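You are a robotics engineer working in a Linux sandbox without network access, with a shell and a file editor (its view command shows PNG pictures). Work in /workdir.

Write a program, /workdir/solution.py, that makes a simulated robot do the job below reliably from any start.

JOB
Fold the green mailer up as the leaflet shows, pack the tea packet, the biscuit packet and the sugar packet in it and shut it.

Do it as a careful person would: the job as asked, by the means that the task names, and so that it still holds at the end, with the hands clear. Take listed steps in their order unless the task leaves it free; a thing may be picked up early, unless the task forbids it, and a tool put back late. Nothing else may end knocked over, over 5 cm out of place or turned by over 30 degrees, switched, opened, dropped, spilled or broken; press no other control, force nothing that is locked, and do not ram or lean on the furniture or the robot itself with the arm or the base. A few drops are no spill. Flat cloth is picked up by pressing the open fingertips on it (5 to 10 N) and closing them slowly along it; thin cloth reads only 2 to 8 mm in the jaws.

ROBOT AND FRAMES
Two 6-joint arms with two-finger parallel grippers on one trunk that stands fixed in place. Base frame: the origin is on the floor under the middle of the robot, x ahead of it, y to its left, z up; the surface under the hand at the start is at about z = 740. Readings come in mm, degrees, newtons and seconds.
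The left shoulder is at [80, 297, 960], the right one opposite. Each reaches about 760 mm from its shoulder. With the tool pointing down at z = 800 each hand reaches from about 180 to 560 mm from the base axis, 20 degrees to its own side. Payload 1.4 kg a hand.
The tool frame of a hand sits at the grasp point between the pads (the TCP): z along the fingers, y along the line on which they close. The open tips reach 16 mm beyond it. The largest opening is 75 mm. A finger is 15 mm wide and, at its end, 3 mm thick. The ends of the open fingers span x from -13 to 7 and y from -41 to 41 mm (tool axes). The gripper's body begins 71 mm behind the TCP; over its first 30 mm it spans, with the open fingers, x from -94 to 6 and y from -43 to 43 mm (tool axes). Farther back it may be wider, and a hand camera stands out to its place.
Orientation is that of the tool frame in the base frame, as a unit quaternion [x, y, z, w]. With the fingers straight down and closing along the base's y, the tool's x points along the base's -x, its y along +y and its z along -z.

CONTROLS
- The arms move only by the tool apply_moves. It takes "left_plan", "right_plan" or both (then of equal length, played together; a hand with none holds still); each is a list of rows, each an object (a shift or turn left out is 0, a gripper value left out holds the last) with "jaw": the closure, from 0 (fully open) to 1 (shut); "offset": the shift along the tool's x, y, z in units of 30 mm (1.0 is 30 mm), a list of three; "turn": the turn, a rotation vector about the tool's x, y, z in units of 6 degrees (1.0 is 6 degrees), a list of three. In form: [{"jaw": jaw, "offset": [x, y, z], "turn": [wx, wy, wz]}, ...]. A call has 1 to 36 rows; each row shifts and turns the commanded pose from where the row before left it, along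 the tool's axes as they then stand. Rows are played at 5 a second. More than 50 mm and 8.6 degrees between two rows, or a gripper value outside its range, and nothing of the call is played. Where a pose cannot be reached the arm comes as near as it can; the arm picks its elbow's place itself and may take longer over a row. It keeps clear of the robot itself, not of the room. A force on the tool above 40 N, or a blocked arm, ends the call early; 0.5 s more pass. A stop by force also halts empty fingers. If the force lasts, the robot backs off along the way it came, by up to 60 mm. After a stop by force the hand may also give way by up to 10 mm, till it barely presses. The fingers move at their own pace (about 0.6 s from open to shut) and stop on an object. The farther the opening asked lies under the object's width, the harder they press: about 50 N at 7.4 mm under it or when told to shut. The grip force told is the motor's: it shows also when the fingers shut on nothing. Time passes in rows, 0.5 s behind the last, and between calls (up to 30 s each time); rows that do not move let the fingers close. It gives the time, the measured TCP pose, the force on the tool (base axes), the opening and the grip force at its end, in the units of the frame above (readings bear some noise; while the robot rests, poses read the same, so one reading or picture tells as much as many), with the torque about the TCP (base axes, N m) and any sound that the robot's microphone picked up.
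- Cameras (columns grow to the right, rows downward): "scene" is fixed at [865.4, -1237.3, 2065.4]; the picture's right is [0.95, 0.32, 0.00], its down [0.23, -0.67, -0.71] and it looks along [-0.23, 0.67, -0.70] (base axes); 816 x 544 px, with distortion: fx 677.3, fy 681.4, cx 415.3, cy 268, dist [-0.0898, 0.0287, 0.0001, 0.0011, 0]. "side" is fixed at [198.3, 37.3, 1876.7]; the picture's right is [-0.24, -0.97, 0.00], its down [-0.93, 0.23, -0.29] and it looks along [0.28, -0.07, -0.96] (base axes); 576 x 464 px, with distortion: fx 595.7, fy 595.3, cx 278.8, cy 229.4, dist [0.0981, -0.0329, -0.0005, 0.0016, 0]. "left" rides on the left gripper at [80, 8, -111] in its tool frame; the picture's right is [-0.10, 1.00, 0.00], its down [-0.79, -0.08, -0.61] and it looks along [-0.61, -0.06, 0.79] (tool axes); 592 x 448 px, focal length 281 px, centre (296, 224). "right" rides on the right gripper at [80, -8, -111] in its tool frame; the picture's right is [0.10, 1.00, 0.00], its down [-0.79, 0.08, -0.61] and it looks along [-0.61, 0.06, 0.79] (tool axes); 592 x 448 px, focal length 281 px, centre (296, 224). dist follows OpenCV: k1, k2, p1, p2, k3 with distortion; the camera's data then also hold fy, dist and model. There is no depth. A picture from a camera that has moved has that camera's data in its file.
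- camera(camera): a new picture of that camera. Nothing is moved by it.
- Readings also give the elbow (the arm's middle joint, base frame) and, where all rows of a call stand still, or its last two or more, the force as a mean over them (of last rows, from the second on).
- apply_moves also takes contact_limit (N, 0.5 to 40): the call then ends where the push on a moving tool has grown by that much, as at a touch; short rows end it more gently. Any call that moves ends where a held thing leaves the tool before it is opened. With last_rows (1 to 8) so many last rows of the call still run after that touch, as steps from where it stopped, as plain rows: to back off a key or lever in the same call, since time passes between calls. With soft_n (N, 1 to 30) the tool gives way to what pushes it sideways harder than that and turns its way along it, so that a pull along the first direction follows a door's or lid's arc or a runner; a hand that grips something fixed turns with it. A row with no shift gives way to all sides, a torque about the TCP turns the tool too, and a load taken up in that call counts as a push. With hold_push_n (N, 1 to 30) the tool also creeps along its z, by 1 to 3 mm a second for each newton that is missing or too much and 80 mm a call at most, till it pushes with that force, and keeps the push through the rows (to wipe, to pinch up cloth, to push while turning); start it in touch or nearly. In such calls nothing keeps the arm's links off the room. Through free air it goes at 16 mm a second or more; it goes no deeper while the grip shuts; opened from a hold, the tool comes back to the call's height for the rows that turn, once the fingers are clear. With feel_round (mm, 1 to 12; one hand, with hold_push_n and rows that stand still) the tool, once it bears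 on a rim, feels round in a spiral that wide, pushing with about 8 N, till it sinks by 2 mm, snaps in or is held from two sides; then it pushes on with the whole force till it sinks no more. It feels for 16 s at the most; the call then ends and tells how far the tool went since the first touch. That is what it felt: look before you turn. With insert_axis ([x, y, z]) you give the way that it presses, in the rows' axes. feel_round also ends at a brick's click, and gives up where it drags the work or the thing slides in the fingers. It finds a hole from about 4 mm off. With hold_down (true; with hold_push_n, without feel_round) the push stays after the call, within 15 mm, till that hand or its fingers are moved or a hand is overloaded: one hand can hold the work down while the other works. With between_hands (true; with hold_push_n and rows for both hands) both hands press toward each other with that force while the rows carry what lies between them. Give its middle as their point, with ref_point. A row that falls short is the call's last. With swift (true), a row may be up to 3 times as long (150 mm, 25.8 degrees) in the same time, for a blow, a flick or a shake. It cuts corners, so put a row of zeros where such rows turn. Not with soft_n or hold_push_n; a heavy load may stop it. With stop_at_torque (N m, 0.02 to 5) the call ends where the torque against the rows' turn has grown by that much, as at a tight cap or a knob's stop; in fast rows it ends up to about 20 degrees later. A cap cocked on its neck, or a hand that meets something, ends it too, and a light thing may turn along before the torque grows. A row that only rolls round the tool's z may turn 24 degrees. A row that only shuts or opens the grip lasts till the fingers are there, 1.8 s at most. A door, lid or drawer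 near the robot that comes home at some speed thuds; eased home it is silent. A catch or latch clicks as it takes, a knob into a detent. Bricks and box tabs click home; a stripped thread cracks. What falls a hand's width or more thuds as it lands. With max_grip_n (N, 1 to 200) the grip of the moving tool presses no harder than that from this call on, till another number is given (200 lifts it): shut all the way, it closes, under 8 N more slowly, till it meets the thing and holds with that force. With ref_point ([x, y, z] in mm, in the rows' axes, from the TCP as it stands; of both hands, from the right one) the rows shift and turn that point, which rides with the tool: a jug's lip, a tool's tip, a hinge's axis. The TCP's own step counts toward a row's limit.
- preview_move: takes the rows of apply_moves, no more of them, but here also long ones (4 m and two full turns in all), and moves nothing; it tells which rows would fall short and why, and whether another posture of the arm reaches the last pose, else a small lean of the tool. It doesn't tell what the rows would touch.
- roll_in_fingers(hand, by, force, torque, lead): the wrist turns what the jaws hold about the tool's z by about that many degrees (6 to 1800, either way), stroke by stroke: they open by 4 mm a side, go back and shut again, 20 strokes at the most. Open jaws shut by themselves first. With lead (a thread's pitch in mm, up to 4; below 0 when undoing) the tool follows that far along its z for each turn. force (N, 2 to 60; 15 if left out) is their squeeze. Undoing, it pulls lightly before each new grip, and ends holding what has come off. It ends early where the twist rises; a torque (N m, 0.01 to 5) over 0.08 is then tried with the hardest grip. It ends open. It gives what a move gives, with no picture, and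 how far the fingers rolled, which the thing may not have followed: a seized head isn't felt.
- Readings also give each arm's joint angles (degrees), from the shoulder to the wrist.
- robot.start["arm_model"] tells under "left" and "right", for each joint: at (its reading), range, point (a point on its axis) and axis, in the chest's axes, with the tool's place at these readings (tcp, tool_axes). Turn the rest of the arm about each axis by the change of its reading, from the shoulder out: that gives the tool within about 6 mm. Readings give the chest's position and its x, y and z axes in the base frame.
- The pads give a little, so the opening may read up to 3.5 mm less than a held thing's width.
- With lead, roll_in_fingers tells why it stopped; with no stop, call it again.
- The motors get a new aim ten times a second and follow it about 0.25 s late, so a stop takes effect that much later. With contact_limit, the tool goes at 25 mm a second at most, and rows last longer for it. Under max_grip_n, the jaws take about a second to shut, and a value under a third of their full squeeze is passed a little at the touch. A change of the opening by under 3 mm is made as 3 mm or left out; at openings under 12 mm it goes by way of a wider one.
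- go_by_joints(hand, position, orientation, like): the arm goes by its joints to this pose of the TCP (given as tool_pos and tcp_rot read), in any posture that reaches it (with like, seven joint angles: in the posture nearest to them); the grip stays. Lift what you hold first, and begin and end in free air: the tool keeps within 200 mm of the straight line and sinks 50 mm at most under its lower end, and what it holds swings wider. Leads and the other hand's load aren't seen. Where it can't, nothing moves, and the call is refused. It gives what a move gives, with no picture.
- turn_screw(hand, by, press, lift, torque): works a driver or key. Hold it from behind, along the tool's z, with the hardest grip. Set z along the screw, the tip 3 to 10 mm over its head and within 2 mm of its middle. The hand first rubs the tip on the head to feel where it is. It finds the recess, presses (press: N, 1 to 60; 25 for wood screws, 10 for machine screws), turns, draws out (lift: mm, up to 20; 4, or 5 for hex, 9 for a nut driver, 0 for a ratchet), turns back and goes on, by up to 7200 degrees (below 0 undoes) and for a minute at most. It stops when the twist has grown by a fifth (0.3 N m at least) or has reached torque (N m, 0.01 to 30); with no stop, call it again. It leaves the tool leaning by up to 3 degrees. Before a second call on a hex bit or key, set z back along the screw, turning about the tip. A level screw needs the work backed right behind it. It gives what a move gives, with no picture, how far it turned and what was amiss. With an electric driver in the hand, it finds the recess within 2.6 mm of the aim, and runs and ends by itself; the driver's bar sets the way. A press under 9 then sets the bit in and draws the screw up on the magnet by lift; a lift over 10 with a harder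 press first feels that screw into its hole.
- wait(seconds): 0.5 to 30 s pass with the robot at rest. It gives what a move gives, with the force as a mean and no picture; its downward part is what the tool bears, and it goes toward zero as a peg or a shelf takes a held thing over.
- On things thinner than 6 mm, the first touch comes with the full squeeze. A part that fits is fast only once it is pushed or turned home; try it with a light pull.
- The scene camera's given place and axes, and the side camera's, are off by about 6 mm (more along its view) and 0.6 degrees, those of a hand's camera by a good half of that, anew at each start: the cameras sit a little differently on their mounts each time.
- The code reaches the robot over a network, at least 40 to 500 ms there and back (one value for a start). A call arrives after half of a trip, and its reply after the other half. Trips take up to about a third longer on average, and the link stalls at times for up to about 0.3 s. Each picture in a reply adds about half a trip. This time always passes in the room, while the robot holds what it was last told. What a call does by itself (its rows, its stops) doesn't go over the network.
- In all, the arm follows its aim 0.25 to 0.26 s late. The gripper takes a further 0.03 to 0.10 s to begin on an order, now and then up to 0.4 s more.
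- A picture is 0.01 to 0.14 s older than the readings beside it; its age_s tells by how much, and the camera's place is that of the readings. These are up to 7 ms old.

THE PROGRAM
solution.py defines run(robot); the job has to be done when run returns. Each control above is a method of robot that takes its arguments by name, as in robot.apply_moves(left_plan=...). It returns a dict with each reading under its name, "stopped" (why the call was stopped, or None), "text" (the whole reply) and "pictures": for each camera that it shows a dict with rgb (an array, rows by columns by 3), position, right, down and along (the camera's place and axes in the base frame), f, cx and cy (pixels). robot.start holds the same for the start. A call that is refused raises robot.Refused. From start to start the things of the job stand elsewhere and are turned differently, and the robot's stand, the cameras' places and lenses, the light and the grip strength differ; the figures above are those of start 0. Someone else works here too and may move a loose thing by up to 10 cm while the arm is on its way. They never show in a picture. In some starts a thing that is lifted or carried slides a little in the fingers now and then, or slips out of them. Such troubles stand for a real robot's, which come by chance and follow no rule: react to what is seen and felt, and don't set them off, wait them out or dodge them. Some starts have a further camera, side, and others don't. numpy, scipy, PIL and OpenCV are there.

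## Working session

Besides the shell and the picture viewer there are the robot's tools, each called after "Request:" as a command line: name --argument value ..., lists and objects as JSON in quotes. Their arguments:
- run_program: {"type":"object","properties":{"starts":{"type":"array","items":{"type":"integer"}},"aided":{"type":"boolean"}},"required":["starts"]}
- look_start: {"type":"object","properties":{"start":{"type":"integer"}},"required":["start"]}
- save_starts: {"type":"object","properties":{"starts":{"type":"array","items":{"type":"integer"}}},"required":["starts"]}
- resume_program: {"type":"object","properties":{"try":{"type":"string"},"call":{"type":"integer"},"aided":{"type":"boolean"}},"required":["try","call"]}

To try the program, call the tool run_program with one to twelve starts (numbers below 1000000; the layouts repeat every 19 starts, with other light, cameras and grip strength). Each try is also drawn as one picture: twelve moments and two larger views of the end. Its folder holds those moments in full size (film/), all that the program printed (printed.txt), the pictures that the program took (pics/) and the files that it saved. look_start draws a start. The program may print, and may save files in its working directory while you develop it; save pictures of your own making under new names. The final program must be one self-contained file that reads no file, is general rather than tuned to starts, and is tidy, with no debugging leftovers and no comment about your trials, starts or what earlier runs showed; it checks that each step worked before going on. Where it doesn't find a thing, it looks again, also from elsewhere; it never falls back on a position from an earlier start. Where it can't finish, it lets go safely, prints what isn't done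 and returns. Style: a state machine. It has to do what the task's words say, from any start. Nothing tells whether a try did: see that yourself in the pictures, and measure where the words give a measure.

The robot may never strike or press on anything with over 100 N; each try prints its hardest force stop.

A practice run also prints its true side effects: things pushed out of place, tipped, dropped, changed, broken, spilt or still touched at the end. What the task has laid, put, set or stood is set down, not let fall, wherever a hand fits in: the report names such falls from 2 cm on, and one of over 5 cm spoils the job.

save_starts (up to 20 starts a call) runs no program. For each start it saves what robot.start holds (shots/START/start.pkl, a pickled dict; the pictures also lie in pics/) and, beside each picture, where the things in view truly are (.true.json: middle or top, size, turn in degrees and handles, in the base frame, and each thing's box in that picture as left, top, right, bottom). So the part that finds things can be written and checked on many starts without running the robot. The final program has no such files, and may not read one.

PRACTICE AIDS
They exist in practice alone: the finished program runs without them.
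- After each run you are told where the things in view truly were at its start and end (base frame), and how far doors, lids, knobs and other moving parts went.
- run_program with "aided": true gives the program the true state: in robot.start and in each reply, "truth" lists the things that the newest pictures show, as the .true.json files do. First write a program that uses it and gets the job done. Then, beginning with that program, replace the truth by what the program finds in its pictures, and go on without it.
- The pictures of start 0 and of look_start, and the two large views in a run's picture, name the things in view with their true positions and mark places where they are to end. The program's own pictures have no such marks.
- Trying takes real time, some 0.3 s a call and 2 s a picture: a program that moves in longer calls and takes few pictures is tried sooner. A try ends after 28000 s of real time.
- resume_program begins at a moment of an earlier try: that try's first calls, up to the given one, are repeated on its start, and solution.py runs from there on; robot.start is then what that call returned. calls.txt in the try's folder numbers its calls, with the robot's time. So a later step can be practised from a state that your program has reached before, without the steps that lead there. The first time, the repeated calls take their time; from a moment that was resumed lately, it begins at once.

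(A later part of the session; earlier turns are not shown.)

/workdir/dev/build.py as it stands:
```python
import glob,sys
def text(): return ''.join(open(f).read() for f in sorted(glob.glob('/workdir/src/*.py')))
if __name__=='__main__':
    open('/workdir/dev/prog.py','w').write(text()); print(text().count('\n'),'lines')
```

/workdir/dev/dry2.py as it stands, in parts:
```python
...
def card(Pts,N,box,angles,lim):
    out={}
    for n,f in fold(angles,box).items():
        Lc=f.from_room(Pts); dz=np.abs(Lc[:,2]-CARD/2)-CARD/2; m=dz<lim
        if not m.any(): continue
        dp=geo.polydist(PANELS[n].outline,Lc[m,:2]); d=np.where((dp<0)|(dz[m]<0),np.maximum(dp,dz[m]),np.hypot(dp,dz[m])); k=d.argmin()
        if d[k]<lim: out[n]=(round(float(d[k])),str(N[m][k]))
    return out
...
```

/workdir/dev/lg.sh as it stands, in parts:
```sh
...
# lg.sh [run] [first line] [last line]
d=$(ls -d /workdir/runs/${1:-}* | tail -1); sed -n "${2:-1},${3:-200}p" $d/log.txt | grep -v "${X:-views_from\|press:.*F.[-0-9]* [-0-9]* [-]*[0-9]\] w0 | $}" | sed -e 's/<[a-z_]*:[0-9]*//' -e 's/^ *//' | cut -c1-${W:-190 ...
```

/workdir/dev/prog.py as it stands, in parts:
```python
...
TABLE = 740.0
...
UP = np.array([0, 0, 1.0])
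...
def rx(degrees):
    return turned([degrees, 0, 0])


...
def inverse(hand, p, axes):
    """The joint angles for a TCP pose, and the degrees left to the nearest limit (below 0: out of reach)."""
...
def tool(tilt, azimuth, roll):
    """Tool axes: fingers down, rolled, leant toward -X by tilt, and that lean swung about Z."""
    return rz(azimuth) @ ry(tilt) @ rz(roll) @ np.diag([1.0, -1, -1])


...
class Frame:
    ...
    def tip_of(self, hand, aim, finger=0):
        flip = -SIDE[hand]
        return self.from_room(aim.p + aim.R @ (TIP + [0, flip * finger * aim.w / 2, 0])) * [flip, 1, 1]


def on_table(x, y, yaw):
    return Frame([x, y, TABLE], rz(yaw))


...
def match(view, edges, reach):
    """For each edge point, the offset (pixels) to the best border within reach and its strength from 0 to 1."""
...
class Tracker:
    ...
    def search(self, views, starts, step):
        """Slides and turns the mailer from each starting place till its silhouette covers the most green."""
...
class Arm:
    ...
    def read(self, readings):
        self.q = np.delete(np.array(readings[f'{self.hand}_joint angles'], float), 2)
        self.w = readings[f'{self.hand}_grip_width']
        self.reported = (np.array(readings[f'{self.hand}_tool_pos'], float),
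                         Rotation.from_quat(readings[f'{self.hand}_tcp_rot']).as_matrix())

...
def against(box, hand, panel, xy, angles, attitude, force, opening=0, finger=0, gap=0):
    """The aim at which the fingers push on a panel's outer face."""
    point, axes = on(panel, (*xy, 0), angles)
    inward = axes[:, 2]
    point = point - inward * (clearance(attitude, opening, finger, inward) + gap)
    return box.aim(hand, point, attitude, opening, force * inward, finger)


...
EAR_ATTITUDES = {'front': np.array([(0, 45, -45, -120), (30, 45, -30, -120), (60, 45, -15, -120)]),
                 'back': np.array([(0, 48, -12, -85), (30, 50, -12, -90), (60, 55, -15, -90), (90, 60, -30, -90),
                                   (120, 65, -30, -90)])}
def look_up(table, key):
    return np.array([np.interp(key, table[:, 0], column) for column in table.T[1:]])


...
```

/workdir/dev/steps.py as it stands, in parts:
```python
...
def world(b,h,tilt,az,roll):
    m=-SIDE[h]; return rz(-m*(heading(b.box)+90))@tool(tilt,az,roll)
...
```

```bash
cd /workdir; sed -n 247,309p runs/092_start7/log.txt | grep -v 'views_from\|take_wall.*| $' | cut -c1-200 | sed 's/<[a-z_]*:[0-9]*//'; for s in 2 6 7 10 11 14 15 17 23 32 35; do echo "== $s"; grep LOOK runs/092_start$s/log.txt | grep 'Loute=90' | head -1 | sed 's/.*| //' | cut -c1-200;  done
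```

```text
  LOOK 1.0s 298 conf 0.90 box (424.0, 5.0, 741.0, -91.0, 0) err [-7.1 -0.2] -0.2 | fron?=89 back?=74 lid?=-11 Loute=48 LFear=86 LBear=74 RFear=85 RBear?=72
   299 right_back_wall:1543  r at[74 2 97] e[2 0 -3] F[1 -3 0] w59.8 g0 | 
   300 right_back_wall:1544  r at[74 9 85] e[2 1 -1] F[0 -2 1] w59.8 g0 | 
   302 right_back_wall:1546  r at[71 11 74] e[-1 3 4] F[2 -2 13] w59.5 g0 | RBear=74
   303 right_back_wall:1547  r at[72 -9 67] e[0 -4 -1] F[1 2 8] w59.8 g0 | RBear=68 back=83 RFear=86 fron=86 box(426,5,742,-89,0)
   304 right_back_wall:1548  r at[72 -9 67] e[0 -4 -1] F[0 3 8] w47.9 g0 | RFear=84 fron=90
   305 rise:881  r at[72 -8 98] e[0 -3 3] F[0 -1 -2] w47.9 g0 | 
STATE side_walls call 305 t 629 clock 20:10:33
  LOOK 0.3s 308 conf 0.92 box (426.0, 5.0, 741.0, -89.0, 0) err [-6.7  0.4] -0.9 | fron?=90 back?=83 lid?=-10 Loute=43 LFear=87 LBear=79 RFear=84 RBear?=68
   309 right_back_wall:1543  r at[73 2 98] e[1 0 -2] F[0 -3 1] w59.5 g0 | 
   310 right_back_wall:1544  r at[74 8 84] e[2 0 -2] F[0 -2 2] w59.5 g0 | 
   312 right_back_wall:1546  r at[71 10 74] e[-1 2 4] F[2 -2 13] w59.2 g0 | RBear=70
   313 right_back_wall:1547  r at[71 -1 72] e[-1 4 4] F[1 0 10] w59.5 g0 | RBear=68 back=92
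   314 right_back_wall:1548  r at[73 -5 67] e[1 0 -1] F[1 3 8] w48.3 g0 | back=91
   315 rise:881  r at[72 -5 97] e[0 0 2] F[0 0 -1] w48.6 g0 | back=83
STATE side_walls call 315 t 647 clock 20:11:00
  LOOK 0.3s 318 conf 0.92 box (425.0, 5.0, 741.0, -90.0, 0) err [-7.4  0. ] -0.1 | fron?=90 back?=83 lid?=-10 Loute=43 LFear=86 LBear=78 RFear=84 RBear?=68
   319 roll_side:1558  l at[221 17 126] e[1 -1 -4] F[-2 -1 0] w63.9 g0 | 
   324 roll_side:1559  r at[41 -57 43] e[-2 2 -1] F[0 0 17] w2.0 g51 | 
   325 roll_side:1563  l at[215 17 51] e[-1 0 -1] F[1 0 1] w63.9 g0 | 
   326 roll_side:1564  l at[118 13 103] e[-3 -4 -5] F[1 2 -2] w63.9 g0 r at[39 -59 43] e[-4 1 -1] F[2 1 18] w2.0 g51 | back=78 Loute=90 Lrim=4 Linne=3 LFear=90 LBear=90
   327 roll_side:1564  l at[92 9 92] e[5 -5 -9] F[3 -2 2] w63.9 g0 r at[39 -59 43] e[-4 1 -1] F[2 1 19] w2.0 g51 | Lrim=46 Linne=13 LBear=92
   328 roll_side:1565  l at[85 6 77] e[-3 -5 -3] F[3 -3 4] w63.9 g0 r at[40 -58 42] e[-3 1 -1] F[2 0 18] w2.0 g51 | Lrim=66 Linne=23 LBear=96
   329 roll_side:1565  l at[66 3 56] e[-16 -6 -2] F[2 -1 2] w63.9 g0 r at[39 -59 43] e[-4 1 -1] F[3 1 18] w2.0 g50 | Lrim=68 Linne=46
   330 roll_side:1565  l at[68 1 30] e[-18 -5 -3] F[2 -2 3] w56.1 g1 r at[39 -59 43] e[-4 1 -1] F[3 -1 17] w2.0 g51 | Loute=88 Lrim=63 Linne=76 LBear=89
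   331 roll_side:1571  l at[70 4 21] e[1 -7 -5] F[3 -3 1] w51.7 g2 | Lrim=60 Linne=83
   332 let_go:1436  r at[42 -61 44] e[-1 -1 0] F[1 -1 -3] w2.0 g51 | 
   333 grip:870  r at[45 -61 42] e[2 -1 -1] F[1 -4 1] w36.0 g0 | fron=89
   335 let_go:1439  r at[84 -61 96] e[3 -1 1] F[0 0 -2] w36.0 g0 | 
   336 right_back_wall:1543  r at[76 4 98] e[4 2 -2] F[0 -3 0] w60.2 g0 | 
   337 right_back_wall:1544  r at[74 9 85] e[2 1 -1] F[0 -2 1] w60.2 g0 | 
   339 right_back_wall:1546  r at[71 9 73] e[-1 1 3] F[2 -2 13] w59.8 g0 | RBear=70 back=79
   340 right_back_wall:1547  r at[71 -3 69] e[-1 2 1] F[0 2 8] w60.2 g0 | back=91
   341 right_back_wall:1548  r at[72 -5 67] e[0 0 -1] F[1 2 7] w47.9 g0 | 
   342 seat_side:1585  l at[77 11 17] e[-3 0 -4] F[-3 1 17] w28.6 g1 | back=89 Lrim=92 Linne=72 fron=91 box(424,3,742,-92,0)
   343 seat_side:1586  l at[80 13 21] e[0 2 -2] F[-1 -2 -3] w28.6 g1 | Lrim=90 RFear=86 Linne=74 box(426,2,742,-93,1)
   344 seat_side:1588  l at[82 10 22] e[-8 -1 -1] F[-3 1 -2] w10.9 g2 | Loute=90 Lrim=69 RFear=79 Linne=109 box(428,-4,743,-90,1)
   345 seat_side:1589  l at[80 11 19] e[-10 0 -2] F[-1 -2 24] w11.2 g3 | RFear=74 box(427,-3,741,-89,0)
   346 seat_side:1590  l at[77 9 19] e[-11 -2 -2] F[0 -3 24] w13.9 g0 | 
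    ! 347 stopped in row 11 (left hand): the held thing left the tool; the commanded pose is now the measured one
   350 seat_side:1588  r at[73 -14 60] e[1 -9 -8] F[-1 0 8] w47.9 g0 | back=88 RFear=72 box(427,-3,743,-90,1)
    ! 351 stopped in row 11 (left hand): the held thing left the tool; the commanded pose is now the measured one
   354   r at[72 -16 61] e[0 -11 -7] F[-1 1 6] w47.9 g0 | Lrim=72 RFear=67 Linne=107 fron=88
    ! 355 heard: click, click
   355   l at[84 13 22] e[-6 2 -1] F[-2 -1 -2] w9.9 g1 | Lrim=82 Linne=98
   355 seat_side:1588  l at[84 13 22] e[-6 2 -1] F[-2 -1 -2] w9.9 g1 | 
   355 seat_side:1588  l at[84 13 22] e[-6 2 -1] F[-2 -1 -2] w9.9 g1 | 
   356 seat_side:1589  l at[84 7 14] e[-6 -4 -7] F[-2 1 28] w9.9 g2 | Lrim=90 RFear=62 Linne=91 box(423,-1,741,-88,0)
   357 seat_side:1590  l at[80 7 13] e[-8 -4 -8] F[1 -2 27] w13.9 g0 | 
   358 let_go:1436  l at[84 10 19] e[-4 -1 -2] F[-1 0 -2] w13.9 g0 | 
   359 grip:870  l at[88 10 19] e[0 -1 -2] F[1 -1 -3] w34.0 g0 | 
   361 let_go:1439  l at[88 -40 97] e[0 -1 2] F[-1 2 0] w34.0 g0 | 
   362 let_go:1436  r at[71 -7 69] e[-1 -2 1] F[0 0 -2] w47.9 g0 | RFear=68
   363 grip:870  r at[72 -6 67] e[0 -1 -1] F[0 -3 1] w60.2 g0 | 
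   365 let_go:1439  r at[122 -12 94] e[3 -3 -1] F[-1 0 -1] w60.2 g0 | RBear=68
STATE side_walls call 365 t 742 clock 20:14:10
  LOOK 0.2s 368 conf 0.90 box (423.0, -1.0, 741.0, -88.0, 0) err [-6.8 -0.4] -1.0 | fron?=88 back?=88 lid?=-10 Loute=90 Lrim=90(-9) Linne=90(+9) LFear=90 LBear=90 RFear=68 RBear?=68
== 2
fron?=88 back?=90 lid?=-9 Loute=90 Lrim=90(-9) Linne=90(+9) LFear=90 LBear?=90 RFear=71 RBear=74 Rwing=-8
== 6
fron?=88 back?=91 lid?=-9 Loute=90 Lrim=90(-9) Linne=90(+9) LFear=90 LBear=90 RFear=76 RBear?=72 Rwing=-9
== 7
fron?=88 back?=88 lid?=-10 Loute=90 Lrim=90(-9) Linne=90(+9) LFear=90 LBear=90 RFear=68 RBear?=68
== 10
fron?=88 back?=88 lid?=-8 Loute=90 Lrim=93(-12) Linne=87(+12) LFear=90 LBear?=90 RFear=68 RBear=68 Rwing=-15
== 11
fron?=89 back?=90 lid?=-10 Loute=90 Lrim=90(-9) Linne=90(+9) LFear=90 LBear?=90 RFear=71 RBear=74 Rwing=-6
== 14
fron?=91 back?=90 lid?=-7 Loute=90 Lrim=89(-8) Linne=90(+9) LFear=90 LBear?=90 RFear=79 RBear=63 Rwing=-24
== 15
fron?=88 back?=91 Loute=90 Lrim=90(-9) Linne=89(+10) LFear=90 LBear?=90 RFear=70 RBear=68 Rwing=-23
== 17
fron?=91 back?=91 lid?=-7 Loute=90 Lrim=90(-9) Linne=89(+10) LFear=90 LBear?=90 RFear=76 RBear=66 Rwing=-24
== 23
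fron?=90 back?=90 lid?=-8 Loute=90 Lrim=90(-9) Linne=90(+9) LFear=90 LBear?=90 RFear=68 RBear=74 Rwing=-16
== 32
fron?=91 back?=90 lid?=-10 Loute=90 Lrim=89(-8) Linne=90(+9) LFear=90 LBear?=90 RFear=75 RBear=70 Rwing=-9
== 35
fron?=90 back?=90 Loute=90 Lrim=90(-9) Linne=89(+10) LFear=90 LBear?=90 RFear=70 RBear=70 Rwing=-15
```

```bash
cd /workdir; a=$(grep -n 'STATE ears' runs/092_start7/log.txt | head -1 | cut -d: -f1); sed -n "$a,+62p" runs/092_start7/log.txt | grep -v 'views_from' | cut -c1-200 | sed 's/<[a-z_]*:[0-9]*//; s/ [lr] at\[[12][0-9] [12][0-9] [-0-9]\] [^|]*g[0-9]*//'
```

```text
STATE ears call 218 t 435 clock 20:05:24
   219 ears:1824  r at[171 -80 128] e[1 0 -2] F[1 -1 1] w0.0 g39 | 
   220 press:1253  l at[18 19 93] e[-2 -1 -3] F[3 -3 0] w0.0 g34 | 
   221 press:1254  | 
   222 press:1255  | 
   223 bend_ear:1473  r at[156 -96 23] e[1 4 0] F[1 -1 -3] w0.0 g40 | 
   225 bend_ear:1475  r at[124 -89 21] e[1 -1 -2] F[0 -2 3] w0.0 g39 | 
   229 bend_ear:1477  r at[124 -35 19] e[3 -2 -4] F[1 -2 1] w0.0 g39 | RFear=41
   230 bend_ear:1477  r at[95 -19 18] e[-1 -2 -3] F[3 -2 2] w0.0 g39 l at[13 25 10] e[-7 5 3] F[3 -4 22] w0.0 g34 | RFear=88
   231 bend_ear:1477  r at[66 -34 13] e[0 -11 -9] F[1 2 -2] w0.0 g39 l at[14 26 10] e[-6 6 3] F[3 -7 21] w0.0 g34 | RFear=145 fron=86
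   232 wait 5 w0.0,0.0 | 
   233 bend_ear:1480  r at[133 -33 20] e[3 -2 -3] F[-1 2 -2] w0.0 g40 | RFear=85
   234 bend_ear:1481  r at[165 -26 97] e[0 -1 2] F[-1 0 -2] w0.0 g39 | 
   235 bend_ear:1473  r at[161 89 9] e[1 -5 -6] F[1 0 1] w0.0 g39 | 
   238 bend_ear:1475  r at[128 89 15] e[1 1 -2] F[1 3 -3] w0.0 g39 | RBear=-10
   242 bend_ear:1477  r at[125 40 22] e[1 3 -4] F[0 5 -2] w0.0 g39 | RBear=39 back=84
   243 bend_ear:1477  r at[93 14 19] e[-3 -3 -2] F[2 0 1] w0.0 g39 | RBear=89
   244 bend_ear:1477  r at[67 26 13] e[3 0 -9] F[1 -2 2] w0.0 g39 | RBear=124 back=79
   245 wait 5 w0.0,0.0 | 
   246 bend_ear:1480  r at[134 32 22] e[2 -1 -1] F[-1 -2 1] w0.0 g40 | RBear=72 back=75
   247 bend_ear:1481  r at[167 26 96] e[2 1 1] F[-1 2 -1] w0.0 g39 | 
STATE ears call 247 t 495 clock 20:06:48
  LOOK 1.0s 250 conf 0.94 box (421.0, 7.0, 741.0, -90.0, 0) err [-7.7  1.6] 0.1 | fron?=86 back?=75 lid?=-10 LFear=-26 LBear?=-12 RFear=85 RBear=72
   251 ears:1824  l at[169 -78 129] e[-1 2 -1] F[0 -1 1] w0.0 g35 | 
   252 press:1253  r at[20 20 95] e[0 0 -1] F[2 -4 0] w0.0 g39 | 
   253 press:1254  | 
   254 press:1255  | 
   255 bend_ear:1473  l at[149 -102 25] e[-1 7 5] F[1 1 1] w0.0 g34 | 
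   257 bend_ear:1475  l at[118 -94 21] e[-2 -1 0] F[1 -1 -3] w0.0 g34 | 
   258 bend_ear:1477  l at[124 -38 19] e[2 -5 -5] F[-1 -4 1] w0.0 g34 | LFear=39
   259 bend_ear:1477  l at[95 -20 18] e[-2 -3 -4] F[1 -3 2] w0.0 g35 | LFear=90 fron=90
   260 bend_ear:1477  l at[65 -33 13] e[-2 -10 -8] F[1 4 -2] w0.0 g34 | LFear=146 fron=86
   261 wait 5 w0.0,0.0 | LFear=148
   262 bend_ear:1480  l at[131 -32 20] e[1 0 -3] F[-1 2 -2] w0.0 g34 | LFear=86
   263 bend_ear:1481  l at[166 -27 94] e[1 -2 -1] F[-1 0 -2] w0.0 g34 | box(422,8,741,-90,0)
   264 bend_ear:1473  l at[154 96 9] e[-5 0 -5] F[0 -4 1] w0.0 g34 | 
   268 bend_ear:1475  l at[125 90 15] e[-2 2 -1] F[0 4 -2] w0.0 g35 | LBear=-8
   270 bend_ear:1477  l at[125 44 23] e[1 7 -3] F[0 5 -4] w0.0 g35 | back=87 LBear=36
   271 bend_ear:1477  l at[92 16 20] e[-5 -1 -1] F[1 1 2] w0.0 g35 | back=84 LBear=93
   272 bend_ear:1477  l at[65 24 13] e[1 -2 -9] F[2 -3 1] w0.0 g34 | back=79 LBear=127
   273 wait 5 w0.0,0.0 | 
   274 bend_ear:1480  l at[133 31 21] e[1 -2 -3] F[-1 -3 1] w0.0 g35 | LBear=74
   275 bend_ear:1481  l at[166 24 95] e[1 -1 0] F[0 3 -1] w0.0 g34 | 
STATE ears call 275 t 560 clock 20:08:35
  LOOK 1.1s 278 conf 0.92 box (422.0, 8.0, 741.0, -90.0, 0) err [-8.2 -0.7] -0.0 | fron?=86 back?=79 lid?=-10 LFear=86 LBear=74 RFear=85 RBear?=72
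STATE side_walls call 278 t 566 clock 20:08:45
   279 raise_side:1517  l at[286 3 85] e[1 -3 -5] F[-2 -2 2] w0.0 g35 | 
   280 take_wall:1427  r at[43 -63 117] e[0 -2 -2] F[2 -3 0] w44.2 g0 | 
   281 take_wall:1429  r at[44 -62 41] e[1 -1 -3] F[-1 0 2] w44.2 g0 | 
   282 grip:870  r at[42 -62 44] e[-1 -1 1] F[0 1 0] w2.4 g50 | back=77 fron=90 box(420,7,742,-90,0)
   284 raise_side:1525  r at[55 -53 59] e[3 1 -3] F[-1 1 -2] w2.0 g51 | Route=8 fron=92 box(425,1,760,-91,9)
   285 raise_side:1526  l at[214 8 23] e[2 2 -2] F[2 2 -1] w0.0 g35 | Loute=1 box(424,-1,760,-91,9)
   286 raise_side:1527  r at[43 -58 43] e[0 1 0] F[2 0 20] w2.0 g51 | Route=1 Loute=12 Lrim=7 Linne=7 fron=90 box(422,1,742,-91,0)
   287 raise_side:1529  l at[204 17 56] e[-1 0 -5] F[3 4 -2] w63.9 g0 r at[44 -59 43] e[1 1 0] F[4 -1 17] w2.0 g51 | Loute=34 Lrim=10 Linne=9
   288 raise_side:1529  l at[119 12 102] e[-2 -5 -6] F[2 3 -1] w63.9 g0 r at[44 -58 43] e[1 1 0] F[3 1 18] w2.0 g51 | Loute=85 Lrim=6 Linne=5 LFear=89 LBear=88
   289 raise_side:1530  l at[102 9 99] e[0 -7 -9] F[3 0 -1] w63.9 g0 r at[44 -58 43] e[1 1 0] F[3 1 18] w2.0 g51 | Loute=90 Lrim=14 Linne=12 LBear=91
   290 wait 5 w63.9,2.0 | 
   291 raise_side:1532  l at[241 17 92] e[1 0 1] F[0 -1 -2] w63.9 g0 r at[44 -59 43] e[1 1 -1] F[1 0 18] w2.0 g51 | back=73 Loute=49 Lrim=1 Linne=1 LFear=87 LBear=74
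   292 let_go:1436  r at[43 -59 46] e[0 1 3] F[1 -1 -1] w2.0 g51 | box(424,5,743,-91,1)
   293 grip:870  r at[44 -58 44] e[1 1 0] F[2 -1 1] w36.0 g0 | box(424,5,741,-91,0)
   295 let_go:1439  r at[84 -62 96] e[4 -2 1] F[0 -1 -2] w36.0 g0 | 
```

```bash
cd /workdir; for s in 6 32; do a=$(grep -n 'STATE wings' runs/092_start$s/log.txt | head -1 | cut -d: -f1); sed -n "$a,+29p" runs/092_start$s/log.txt | grep -v 'views_from\|take_wall.*| $\|let_go.*| $' | cut -c1-230 | sed 's/<[a-z_]*:[0-9]*//; s/ l at[^|]*g[0-9]*//'; done; s=1;  a=$(grep -n 'STATE wings' runs/083_start$s/log.txt | head -1 | cut -d: -f1); sed -n "$a,+27p" runs/083_start$s/log.txt | grep -v 'views_from\|take_wall.*| $\|let_go.*| $' | cut -c1-230 | sed 's/<[a-z_]*:[0-9]*//; s/ l at[^|]*g[0-9]*//'
```

```text
STATE wings call 486 t 966 clock 20:21:02
  LOOK 0.3s 489 conf 0.86 box (422.0, -3.0, 741.0, -87.0, 0) err [-6.5 -1.4] -0.7 | fron?=89 back?=89 lid?=-9 Loute=90 Lrim=89(-8) Linne=90(+9) LFear=90 LBear=90 Route=90 Rrim=91(-10) Rinne=89(+10) RFear=90 RBear?=90 Rwing=-9
   490 make_room:1013  | 
   498 slide_box:1448  r at[22 -65 49] e[4 1 1] F[4 -2 1] w2.3 g22 | box(419,5,741,-90,0) tea(419,7,751,-3,0) biscuit(421,8,768,178,0) sugar(423,5,784,2,0)
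STATE wings call 502 t 994 clock 20:21:36
  LOOK 0.4s 505 conf 0.87 box (419.0, 5.0, 741.0, -90.0, 0) err [-6.2 -0.8] -0.3 | fron?=90 back?=89 lid?=-9 Loute=90 Lrim=89(-8) Linne=90(+9) LFear=90 LBear=90 Route=90 Rrim=91(-10) Rinne=89(+10) RFear=90 RBear?=90 Rwing=-9
   506 bend_wing:1627  r at[201 65 167] e[1 -5 -3] F[-1 -4 -1] w0.0 g42 | 
   511 bend_wing:1630  | 
   512 bend_wing:1631  r at[137 90 125] e[3 3 -3] F[2 5 -1] w0.0 g42 | box(421,6,742,-90,0)
   516 bend_wing:1633  r at[127 29 125] e[-4 -3 -2] F[2 5 0] w0.0 g42 | Rwing=38
   517 bend_wing:1633  r at[118 16 126] e[-4 -4 -4] F[1 5 0] w0.0 g42 | Rwing=54
   518 bend_wing:1633  r at[106 8 131] e[-4 -5 -3] F[2 5 -1] w0.0 g42 | Rwing=68
   519 bend_wing:1633  r at[76 40 137] e[-8 -2 0] F[1 -3 0] w68.2 g0 | lid=-5 Rwing=32
   520 bend_wing:1633  r at[46 57 143] e[-4 7 4] F[2 -2 1] w48.4 g0 | 
   521 bend_wing:1634  r at[44 55 140] e[4 1 1] F[3 -4 1] w32.8 g52 | Rwing=39 tea(421,8,751,-2,0) biscuit(423,10,768,179,0) sugar(425,6,784,3,0)
   522 wait 3 w2.3,32.8 | lid=-3
   523 bend_wing:1636  r at[141 43 132] e[1 -3 -4] F[-2 -3 0] w68.6 g0 | Rwing=32
STATE wings call 455 t 882 clock 20:20:10
  LOOK 0.3s 458 conf 0.86 box (423.0, 1.0, 741.0, -90.0, 0) err [-1.5 -1.7] 0.1 | fron?=90 back?=89 lid?=-10 Loute=90 Lrim=89(-8) Linne=91(+8) LFear=90 LBear=90 Route=90 Rrim=91(-10) Rinne=89(+10) RFear=90 RBear?=90 Rwing=-9
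   459 make_room:1013  | 
   465 wait 0.5 w0.0,2.3 | fron=90 box(425,1,742,-90,0) biscuit(426,6,768,178,0) sugar(427,1,784,1,0)
   467 slide_box:1448  r at[27 -71 47] e[2 0 -1] F[-2 3 0] w2.3 g20 | box(415,7,742,-91,0) tea(418,10,751,-3,0) biscuit(417,12,768,177,0) sugar(417,7,784,0,0)
   468 let_go:1436  r at[36 -61 48] e[1 -2 -1] F[1 -1 -1] w2.3 g19 | tea(416,12,752,-3,0) biscuit(415,14,768,177,0) sugar(416,9,784,0,0)
STATE wings call 471 t 908 clock 20:20:43
  LOOK 0.4s 474 conf 0.86 box (414.0, 8.0, 741.0, -91.0, 0) err [-1.7 -1.3] -0.0 | fron?=90 back?=89 lid?=-10 Loute=90 Lrim=89(-8) Linne=91(+8) LFear=90 LBear=90 Route=90 Rrim=91(-10) Rinne=89(+10) RFear=90 RBear?=90 Rwing=-9
   475 bend_wing:1627  r at[201 69 168] e[1 -1 -2] F[-1 -4 -2] w0.0 g44 | 
   480 bend_wing:1630  | 
   481 bend_wing:1631  r at[136 89 124] e[2 1 -3] F[1 5 0] w0.0 g44 | box(415,9,742,-90,0)
   484 bend_wing:1633  r at[127 30 127] e[-4 -2 -1] F[2 5 0] w0.0 g44 | Rwing=33
   485 bend_wing:1633  r at[118 16 126] e[-4 -4 -4] F[3 6 -2] w0.0 g44 | Rwing=49
   486 bend_wing:1633  r at[107 10 131] e[-3 -3 -3] F[3 4 -1] w0.0 g44 | Rwing=64
   487 bend_wing:1633  r at[76 39 138] e[-8 -3 2] F[1 -4 0] w67.9 g0 | Rwing=33 lid=-4
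   488 bend_wing:1633  r at[47 55 142] e[-3 5 3] F[1 -3 0] w48.0 g0 | 
   489 bend_wing:1634  r at[43 55 141] e[3 0 2] F[2 -5 3] w32.4 g59 | Rwing=37 lid=-2 tea(418,13,751,-2,0) biscuit(417,14,768,178,0) sugar(418,10,784,1,0)
   490 wait 3 w2.3,32.4 | box(417,9,742,-89,0)
   491 bend_wing:1636  r at[142 46 134] e[2 0 -2] F[-1 -2 2] w66.7 g0 | Rwing=33
STATE wings call 520 t 1032 clock 17:57:41
  LOOK 0.2s 523 conf 0.92 box (416.0, 4.0, 741.0, -89.0, 0) err [-3.8 -0.9] 0.2 | fron?=89 back?=89 Loute=90 Lrim=76(-26) Linne=103(-8) LFear=90 LBear=90 Route=90 Rrim=94(+3) Rinne=86(-3) RFear=90 RBear?=90 Rwing=-22
   524 make_room:998  l at[330 -120 189] e[0 -4 -1] F[-1 -2 -2] w0 | 
   529 wait 0.5 w0,2 | biscuit(423,5,768,0,0)
   530 wait 0.5 w0,2 | sugar(423,-3,784,-175,0)
   531 slide_box:1413  r at[30 -70 49] e[3 2 1] F[-2 4 0] w3 | box(410,4,742,-91,0) tea(413,5,751,-3,0) biscuit(415,5,768,-3,0) sugar(415,-3,784,-177,0)
STATE wings call 535 t 1056 clock 17:58:10
  LOOK 0.4s 538 conf 0.94 box (410.0, 4.0, 741.0, -91.0, 0) err [-3.6 -0.9] -0.3 | fron?=89 back?=89 Loute=90 Lrim=76(-25) Linne=103(-6) LFear=90 LBear=90 Route=90 Rrim=94(+4) Rinne=86(-3) RFear=90 RBear?=90 Rwing=-22
   539 bend_wing:1575  r at[202 69 168] e[2 -1 -2] F[-1 -4 0] w0 | 
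   544 bend_wing:1578  l at[39 -59 50] e[-1 0 -2] F[1 2 16] w2 | 
   545 bend_wing:1579  r at[139 88 125] e[5 4 -4] F[2 4 0] w0 | back=90
   549 bend_wing:1581  r at[130 28 124] e[-2 -4 -4] F[2 5 0] w0 l at[40 -60 49] e[0 -1 -3] F[3 -4 14] w2 | Rwing=31
   550 bend_wing:1581  r at[120 15 124] e[-2 -5 -6] F[2 4 -1] w0 l at[39 -61 49] e[-1 -1 -3] F[2 -4 14] w2 | Rwing=47
   551 bend_wing:1581  r at[109 13 133] e[-1 -1 -1] F[2 4 -2] w0 l at[39 -61 49] e[-1 -1 -2] F[2 -2 13] w2 | Rwing=59
   552 bend_wing:1581  r at[83 43 137] e[-1 1 1] F[2 -2 1] w68 l at[38 -60 50] e[-2 -1 -2] F[2 1 17] w2 | lid=-3 Rwing=92
   553 bend_wing:1581  r at[51 53 140] e[2 3 1] F[1 -4 1] w48 l at[38 -60 50] e[-2 -1 -2] F[2 2 16] w2 | lid=-8 Rwing=132
   554 bend_wing:1582  r at[46 56 138] e[6 2 0] F[3 -3 1] w15 | lid=-4 Rwing=163 Lrim=76 Linne=104
```

```bash
cd /workdir; grep -v 'views_from\|pick:\|park:' runs/092_start18/log.txt | cut -c1-250 | tail -22; ls runs/092_start18/
```

```text
   packets tea[345.6 245.5] err[-3.4  0.5] 0 biscuit[482.1 237.5] err[-3.9 -0.5] -0 sugar[ 331.7 -464.7] err[-2.3  0.3] 0
STATE clear_table call 12 t 14 clock 19:55:03
   packets tea[343.9 244.5] err[-5.1 -0.5] 0
   packets tea[360.2 451.7] err[-4.8  2.7] 0
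STATE clear_table call 26 t 38 clock 19:55:31
   packets biscuit[480.7 238.2] err[-5.3  0.2] -0
   packets biscuit[514.  451.8] err[-4.   0.8] 0
STATE clear_table call 41 t 61 clock 19:56:01
STATE place_blank call 41 t 61 clock 19:56:01
  LOOK 0.2s 44 conf 0.88 box (524.0, -123.0, 741.0, 35.0, 0) err [-7.8  0.6] -0.1 | 
   45 drag_blank:1278<place_blank:1749  l at[-58 126 60] e[2 0 -2] F[1 4 0] w0.0 g42 r at[-59 -46 59] e[1 0 -3] F[-3 3 0] w0.0 g46 | 
   46 drag_blank:1279<place_blank:1749  l at[-60 126 7] e[0 0 4] F[1 1 4] w0.0 g42 r at[-59 -46 7] e[1 0 4] F[0 0 5] w0.0 g46 | 
   47 drag_blank:1280<place_blank:1749  l at[-108 263 8] e[-8 -7 3] F[0 -5 6] w0.0 g42 r at[-12 98 9] e[9 0 4] F[-4 -4 8] w0.0 g46 | box(484,-3,741,46,0)
STATE place_blank call 53 t 82 clock 19:56:38
  LOOK 0.3s 56 conf 0.90 box (483.0, 0.0, 742.0, 47.0, 0) err [-7.3  1.3] -0.2 | 
   57 drag_blank:1278<place_blank:1749  l at[-29 141 59] e[1 1 -3] F[1 3 0] w0.0 g42 r at[-29 -62 59] e[1 -1 -3] F[-4 1 0] w0.0 g46 | 
   58 drag_blank:1279<place_blank:1749  l at[-31 137 8] e[-1 -3 5] F[-1 1 8] w0.0 g42 r at[-27 -63 8] e[3 -2 5] F[-1 0 3] w0.0 g46 | 
   59 drag_blank:1280<place_blank:1749  l at[-115 90 7] e[6 0 2] F[4 4 7] w0.0 g42 r at[-69 32 12] e[15 -10 7] F[1 -6 6] w0.0 g46 | box(483,2,741,15,0)
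STATE place_blank call 64 t 101 clock 19:57:11
  LOOK 0.8s 73 conf 0.21 box (482.0, 3.0, 742.0, 14.0, 0) err [-101.2   19.3] -42.0 | RBear?=0(-7)
GIVEUP place_blank GiveUp('the mailer is not in a shape that can be recognised')
END 73 t 111 19:57:28 {'find the flat mailer': 1, 'put the tea packet aside': 1, 'put the biscuit packet aside': 1, 'move the blank into place': 2}
calls.txt
film
film.png
log.txt
look0044.pkl
look0056.pkl
look0073.pkl
pics
printed.txt
s0000.pkl
s0012.pkl
s0026.pkl
s0041.pkl
s0053.pkl
s0064.pkl
solution.py
v0002.pkl
v0003.pkl
v0005.pkl
v0006.pkl
v0008.pkl
v0009.pkl
v0011.pkl
v0012.pkl
v0014.pkl
v0026.pkl
v0028.pkl
v0041.pkl
v0043.pkl
v0044.pkl
v0055.pkl
v0056.pkl
v0066.pkl
v0067.pkl
v0069.pkl
v0070.pkl
v0072.pkl
v0073.pkl
```

```bash
cd /workdir; cat > dev/tries.py <<'E'
import sys,glob,re,ast
for d in sorted(glob.glob(f'/workdir/runs/{sys.argv[1]}_start*'),key=lambda d:int(d.split('start')[-1])):
    try: t=open(d+'/log.txt').read()
    except OSError: print(d,'no log'); continue
    m=re.search(r'^END (\d+) t (\d+) \S+ (\{.*\})',t,re.M)
    tr=ast.literal_eval(m.group(3)) if m else {}
    conf=[float(x) for x in re.findall(r'conf ([0-9.]+)',t)]
    st=[l[:110] for l in t.split('\n') if re.match(r'(GIVEUP|Traceback|\w+Error|[a-z_]+: )',l)]
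    ex=[re.sub(r' +',' ',l)[:90] for l in t.split('\n') if l.startswith('    !') and 'click' not in l and 'left the tool' not in l]
    print(d.split('/')[-1],m.group(1,2) if m else 'running','conf',min(conf,default=0),{' '.join(k.split()[:1]+k.split()[2:4]):v for k,v in tr.items() if v>1},*st,*ex,sep=' | ')
E
python3 dev/tries.py 092; for s in 2 6 7 10 11 14 15 17 23 32 35; do echo -n "$s: "; grep -h "click" runs/092_start$s/log.txt | tr -d '\n' | sed 's/  */ /g; s/heard: //g'; grep -c "left the tool" runs/092_start$s/log.txt; done
```

```text
092_start2 | ('386', '816') | conf | 0.82 | {'raise right side': 4} | GIVEUP side_walls GiveUp('could not raise the right side wall')
092_start6 | ('577', '1144') | conf | 0.85 | {'move blank into': 5, 'slide mailer into': 2, 'right back wall': 2, 'fold right wing': 4} | GIVEUP wings GiveUp('could not fold the right wing in')
092_start7 | ('431', '892') | conf | 0.83 | {'put biscuit packet': 2, 'move blank into': 3, 'right back wall': 2, 'raise right side': 4} | GIVEUP side_walls GiveUp('could not raise the right side wall')
092_start10 | ('436', '897') | conf | 0.84 | {'put biscuit packet': 2, 'move blank into': 2, 'slide mailer into': 2, 'raise right side': 4} | GIVEUP side_walls GiveUp('could not raise the right side wall')
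092_start11 | ('423', '943') | conf | 0.86 | {'move blank into': 3, 'right back wall': 2, 'raise right side': 4} | GIVEUP side_walls GiveUp('could not raise the right side wall')
092_start14 | ('415', '831') | conf | 0.8 | {'move blank into': 2, 'right back wall': 2, 'raise right side': 4} | GIVEUP side_walls GiveUp('could not raise the right side wall')
092_start15 | ('386', '844') | conf | 0.86 | {'raise right side': 4} | GIVEUP side_walls GiveUp('could not raise the right side wall')
092_start17 | ('410', '946') | conf | 0.86 | {'move blank into': 4, 'raise right side': 4} | GIVEUP side_walls GiveUp('could not raise the right side wall')
092_start18 | ('73', '111') | conf | 0.21 | {'move blank into': 2} | GIVEUP place_blank GiveUp('the mailer is not in a shape that can be recognised')
092_start23 | ('383', '791') | conf | 0.86 | {'move blank into': 2, 'raise right side': 4} | GIVEUP side_walls GiveUp('could not raise the right side wall')
092_start32 | ('546', '1055') | conf | 0.86 | {'move blank into': 2, 'slide mailer into': 2, 'fold right wing': 4} | GIVEUP wings GiveUp('could not fold the right wing in')
092_start35 | ('403', '813') | conf | 0.81 | {'put biscuit packet': 2, 'move blank into': 3, 'raise right side': 4} | GIVEUP side_walls GiveUp('could not raise the right side wall')
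2:  ! 309 click, click0
6:  ! 354 click, click ! 416 click, click1
7:  ! 355 click, click3
10:  ! 341 click, click1
11:  ! 343 click, click0
14:  ! 337 click, click1
15:  ! 310 click, click1
17:  ! 336 click, click2
23:  ! 306 click, click0
32:  ! 318 click, click ! 382 click, click2
35:  ! 322 click, click1
```

```bash
cd /workdir; cat > /tmp/c1.py <<'E'
import sys; sys.path.insert(0,'/workdir/dev')
from dry2 import *
box=on_table(415,5,-90)
for top,att in ((135,(65,-30,-90)),(158,(65,-30,-90)),(158,(65,-40,-90)),(158,(60,-40,-80)),(158,(65,-40,-100))):
  for back in (80,90):
    ang={'back':93,'right back ear':top}
    aim=against(box,R,'right back ear',(131,81),ang,att,3.5); aim=aim._replace(p=aim.p-9*UP)
    Pts,N=geo.world(R,(aim.p,aim.R),0)
    print(top,att,back,np.round(box.tip_of(R,aim)),round(inverse(R,aim.p,aim.R)[1]),round((Pts[:,2]-TABLE).min()),card(Pts,N,box,{'back':back,'lid':-9,'front':88,'right front ear':86,'right back ear':top-5},16))
E
python3 /tmp/c1.py
```

```text
135 (65, -30, -90) 80 [64. 26. 13.] 31 4 {'floor': (8, 'f-0'), 'right outer': (1, 'body'), 'right rim': (1, 'body'), 'right inner': (1, 'body'), 'right front ear': (6, 'f-1'), 'right back ear': (-1, 'f+0')}
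135 (65, -30, -90) 90 [64. 26. 13.] 31 4 {'floor': (8, 'f-0'), 'right outer': (1, 'body'), 'right rim': (1, 'body'), 'right inner': (1, 'body'), 'right front ear': (6, 'f-1'), 'right back ear': (-1, 'f+0')}
158 (65, -30, -90) 80 [54. 37. 13.] 33 4 {'floor': (8, 'f-0'), 'back': (10, 'f+1'), 'right outer': (1, 'body'), 'right rim': (2, 'body'), 'right inner': (4, 'body'), 'right front ear': (11, 'f-2'), 'right back ear': (0, 'f+0'), 'right wing': (14, 'body')}
158 (65, -30, -90) 90 [54. 37. 13.] 33 4 {'floor': (8, 'f-0'), 'back': (5, 'f+1'), 'right outer': (1, 'body'), 'right rim': (2, 'body'), 'right inner': (4, 'body'), 'right front ear': (11, 'f-2'), 'right back ear': (-1, 'f+0'), 'right wing': (9, 'body')}
158 (65, -40, -90) 80 [54. 37. 13.] 22 4 {'floor': (8, 'f-0'), 'right outer': (1, 'body'), 'right rim': (1, 'body'), 'right inner': (1, 'body'), 'right front ear': (1, 'f-2'), 'right back ear': (0, 'f+0')}
158 (65, -40, -90) 90 [54. 37. 13.] 22 4 {'floor': (8, 'f-0'), 'back': (11, 'f+1'), 'right outer': (1, 'body'), 'right rim': (1, 'body'), 'right inner': (1, 'body'), 'right front ear': (1, 'f-2'), 'right back ear': (-1, 'f+0')}
158 (60, -40, -80) 80 [54. 37. 13.] 34 10 {'floor': (7, 'f-0'), 'back': (16, 'f+1'), 'right outer': (9, 'body'), 'right front ear': (0, 'f+3'), 'right back ear': (0, 'f+0'), 'right wing': (4, 'body')}
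158 (60, -40, -80) 90 [54. 37. 13.] 34 10 {'floor': (7, 'f-0'), 'back': (9, 'f+1'), 'right outer': (9, 'body'), 'right front ear': (0, 'f+3'), 'right back ear': (-1, 'f+0'), 'right wing': (-1, 'body')}
158 (65, -40, -100) 80 [54. 38. 13.] 20 -10 {'floor': (7, 'f-0'), 'right outer': (-1, 'body'), 'right rim': (-1, 'body'), 'right inner': (-1, 'body'), 'right front ear': (-1, 'f-2'), 'right back ear': (0, 'f+0')}
158 (65, -40, -100) 90 [54. 38. 13.] 20 -10 {'floor': (7, 'f-0'), 'back': (12, 'f+1'), 'right outer': (-1, 'body'), 'right rim': (-1, 'body'), 'right inner': (-1, 'body'), 'right front ear': (-1, 'f-2'), 'right back ear': (-1, 'f+0')}
```

```bash
cd /workdir; cat > /tmp/c1.py <<'E'
import sys; sys.path.insert(0,'/workdir/dev')
from dry2 import *
box=on_table(420,3,-90)
base={'back':90,'lid':-9,'front':90,'left outer':90,'left rim':90,'left inner':90,'left front ear':90,'left back ear':90}
hold=box.aim(L,(20,20,5),rx(17)@tool(20,0,0)); print('holder',card(*geo.world(L,(hold.p,hold.R),0),box,base,25))
for be in (68,85):
  for a in (40,60,75,90,105,120,135):
    aim=against(box,R,'right front ear',(131,-81),{'front':93,'right front ear':a},look_up(EAR_ATTITUDES['front'],a),3)
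    Pts,N=geo.world(R,(aim.p,aim.R),0)
    print(be,a,np.round(box.tip_of(R,aim)),card(Pts,N,box,{**base,'right front ear':max(a,68),'right back ear':be},12))
E
python3 /tmp/c1.py
```

```text
holder {'floor': (-1, 'f-0'), 'front': (9, 'body'), 'back': (17, 'body'), 'lid': (16, 'body'), 'tuck': (19, 'j5')}
68 40 [124. -35.  22.] {}
68 60 [114. -25.  22.] {'right inner': (11, 'body'), 'right front ear': (5, 'f+0')}
68 75 [106. -20.  21.] {'right inner': (11, 'body'), 'right front ear': (0, 'f+0')}
68 90 [ 97. -17.  21.] {'right inner': (10, 'body'), 'right front ear': (0, 'f+0')}
68 105 [ 86. -16.  21.] {'right inner': (10, 'body'), 'right front ear': (0, 'f+0'), 'right back ear': (7, 'f+0')}
68 120 [ 76. -19.  21.] {'right inner': (10, 'body'), 'right front ear': (1, 'f+0'), 'right back ear': (3, 'f+1')}
68 135 [ 66. -23.  22.] {'right inner': (11, 'body'), 'right front ear': (1, 'f-0'), 'right back ear': (2, 'f+1')}
85 40 [124. -35.  22.] {}
85 60 [114. -25.  22.] {'right inner': (11, 'body'), 'right front ear': (5, 'f+0')}
85 75 [106. -20.  21.] {'right inner': (11, 'body'), 'right front ear': (0, 'f+0')}
85 90 [ 97. -17.  21.] {'right inner': (10, 'body'), 'right front ear': (0, 'f+0')}
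85 105 [ 86. -16.  21.] {'right inner': (10, 'body'), 'right front ear': (0, 'f+0'), 'right back ear': (11, 'f+0')}
85 120 [ 76. -19.  21.] {'right inner': (10, 'body'), 'right front ear': (1, 'f+0'), 'right back ear': (8, 'f+0')}
85 135 [ 66. -23.  22.] {'right inner': (11, 'body'), 'right front ear': (1, 'f-0'), 'right back ear': (7, 'f+1')}
```

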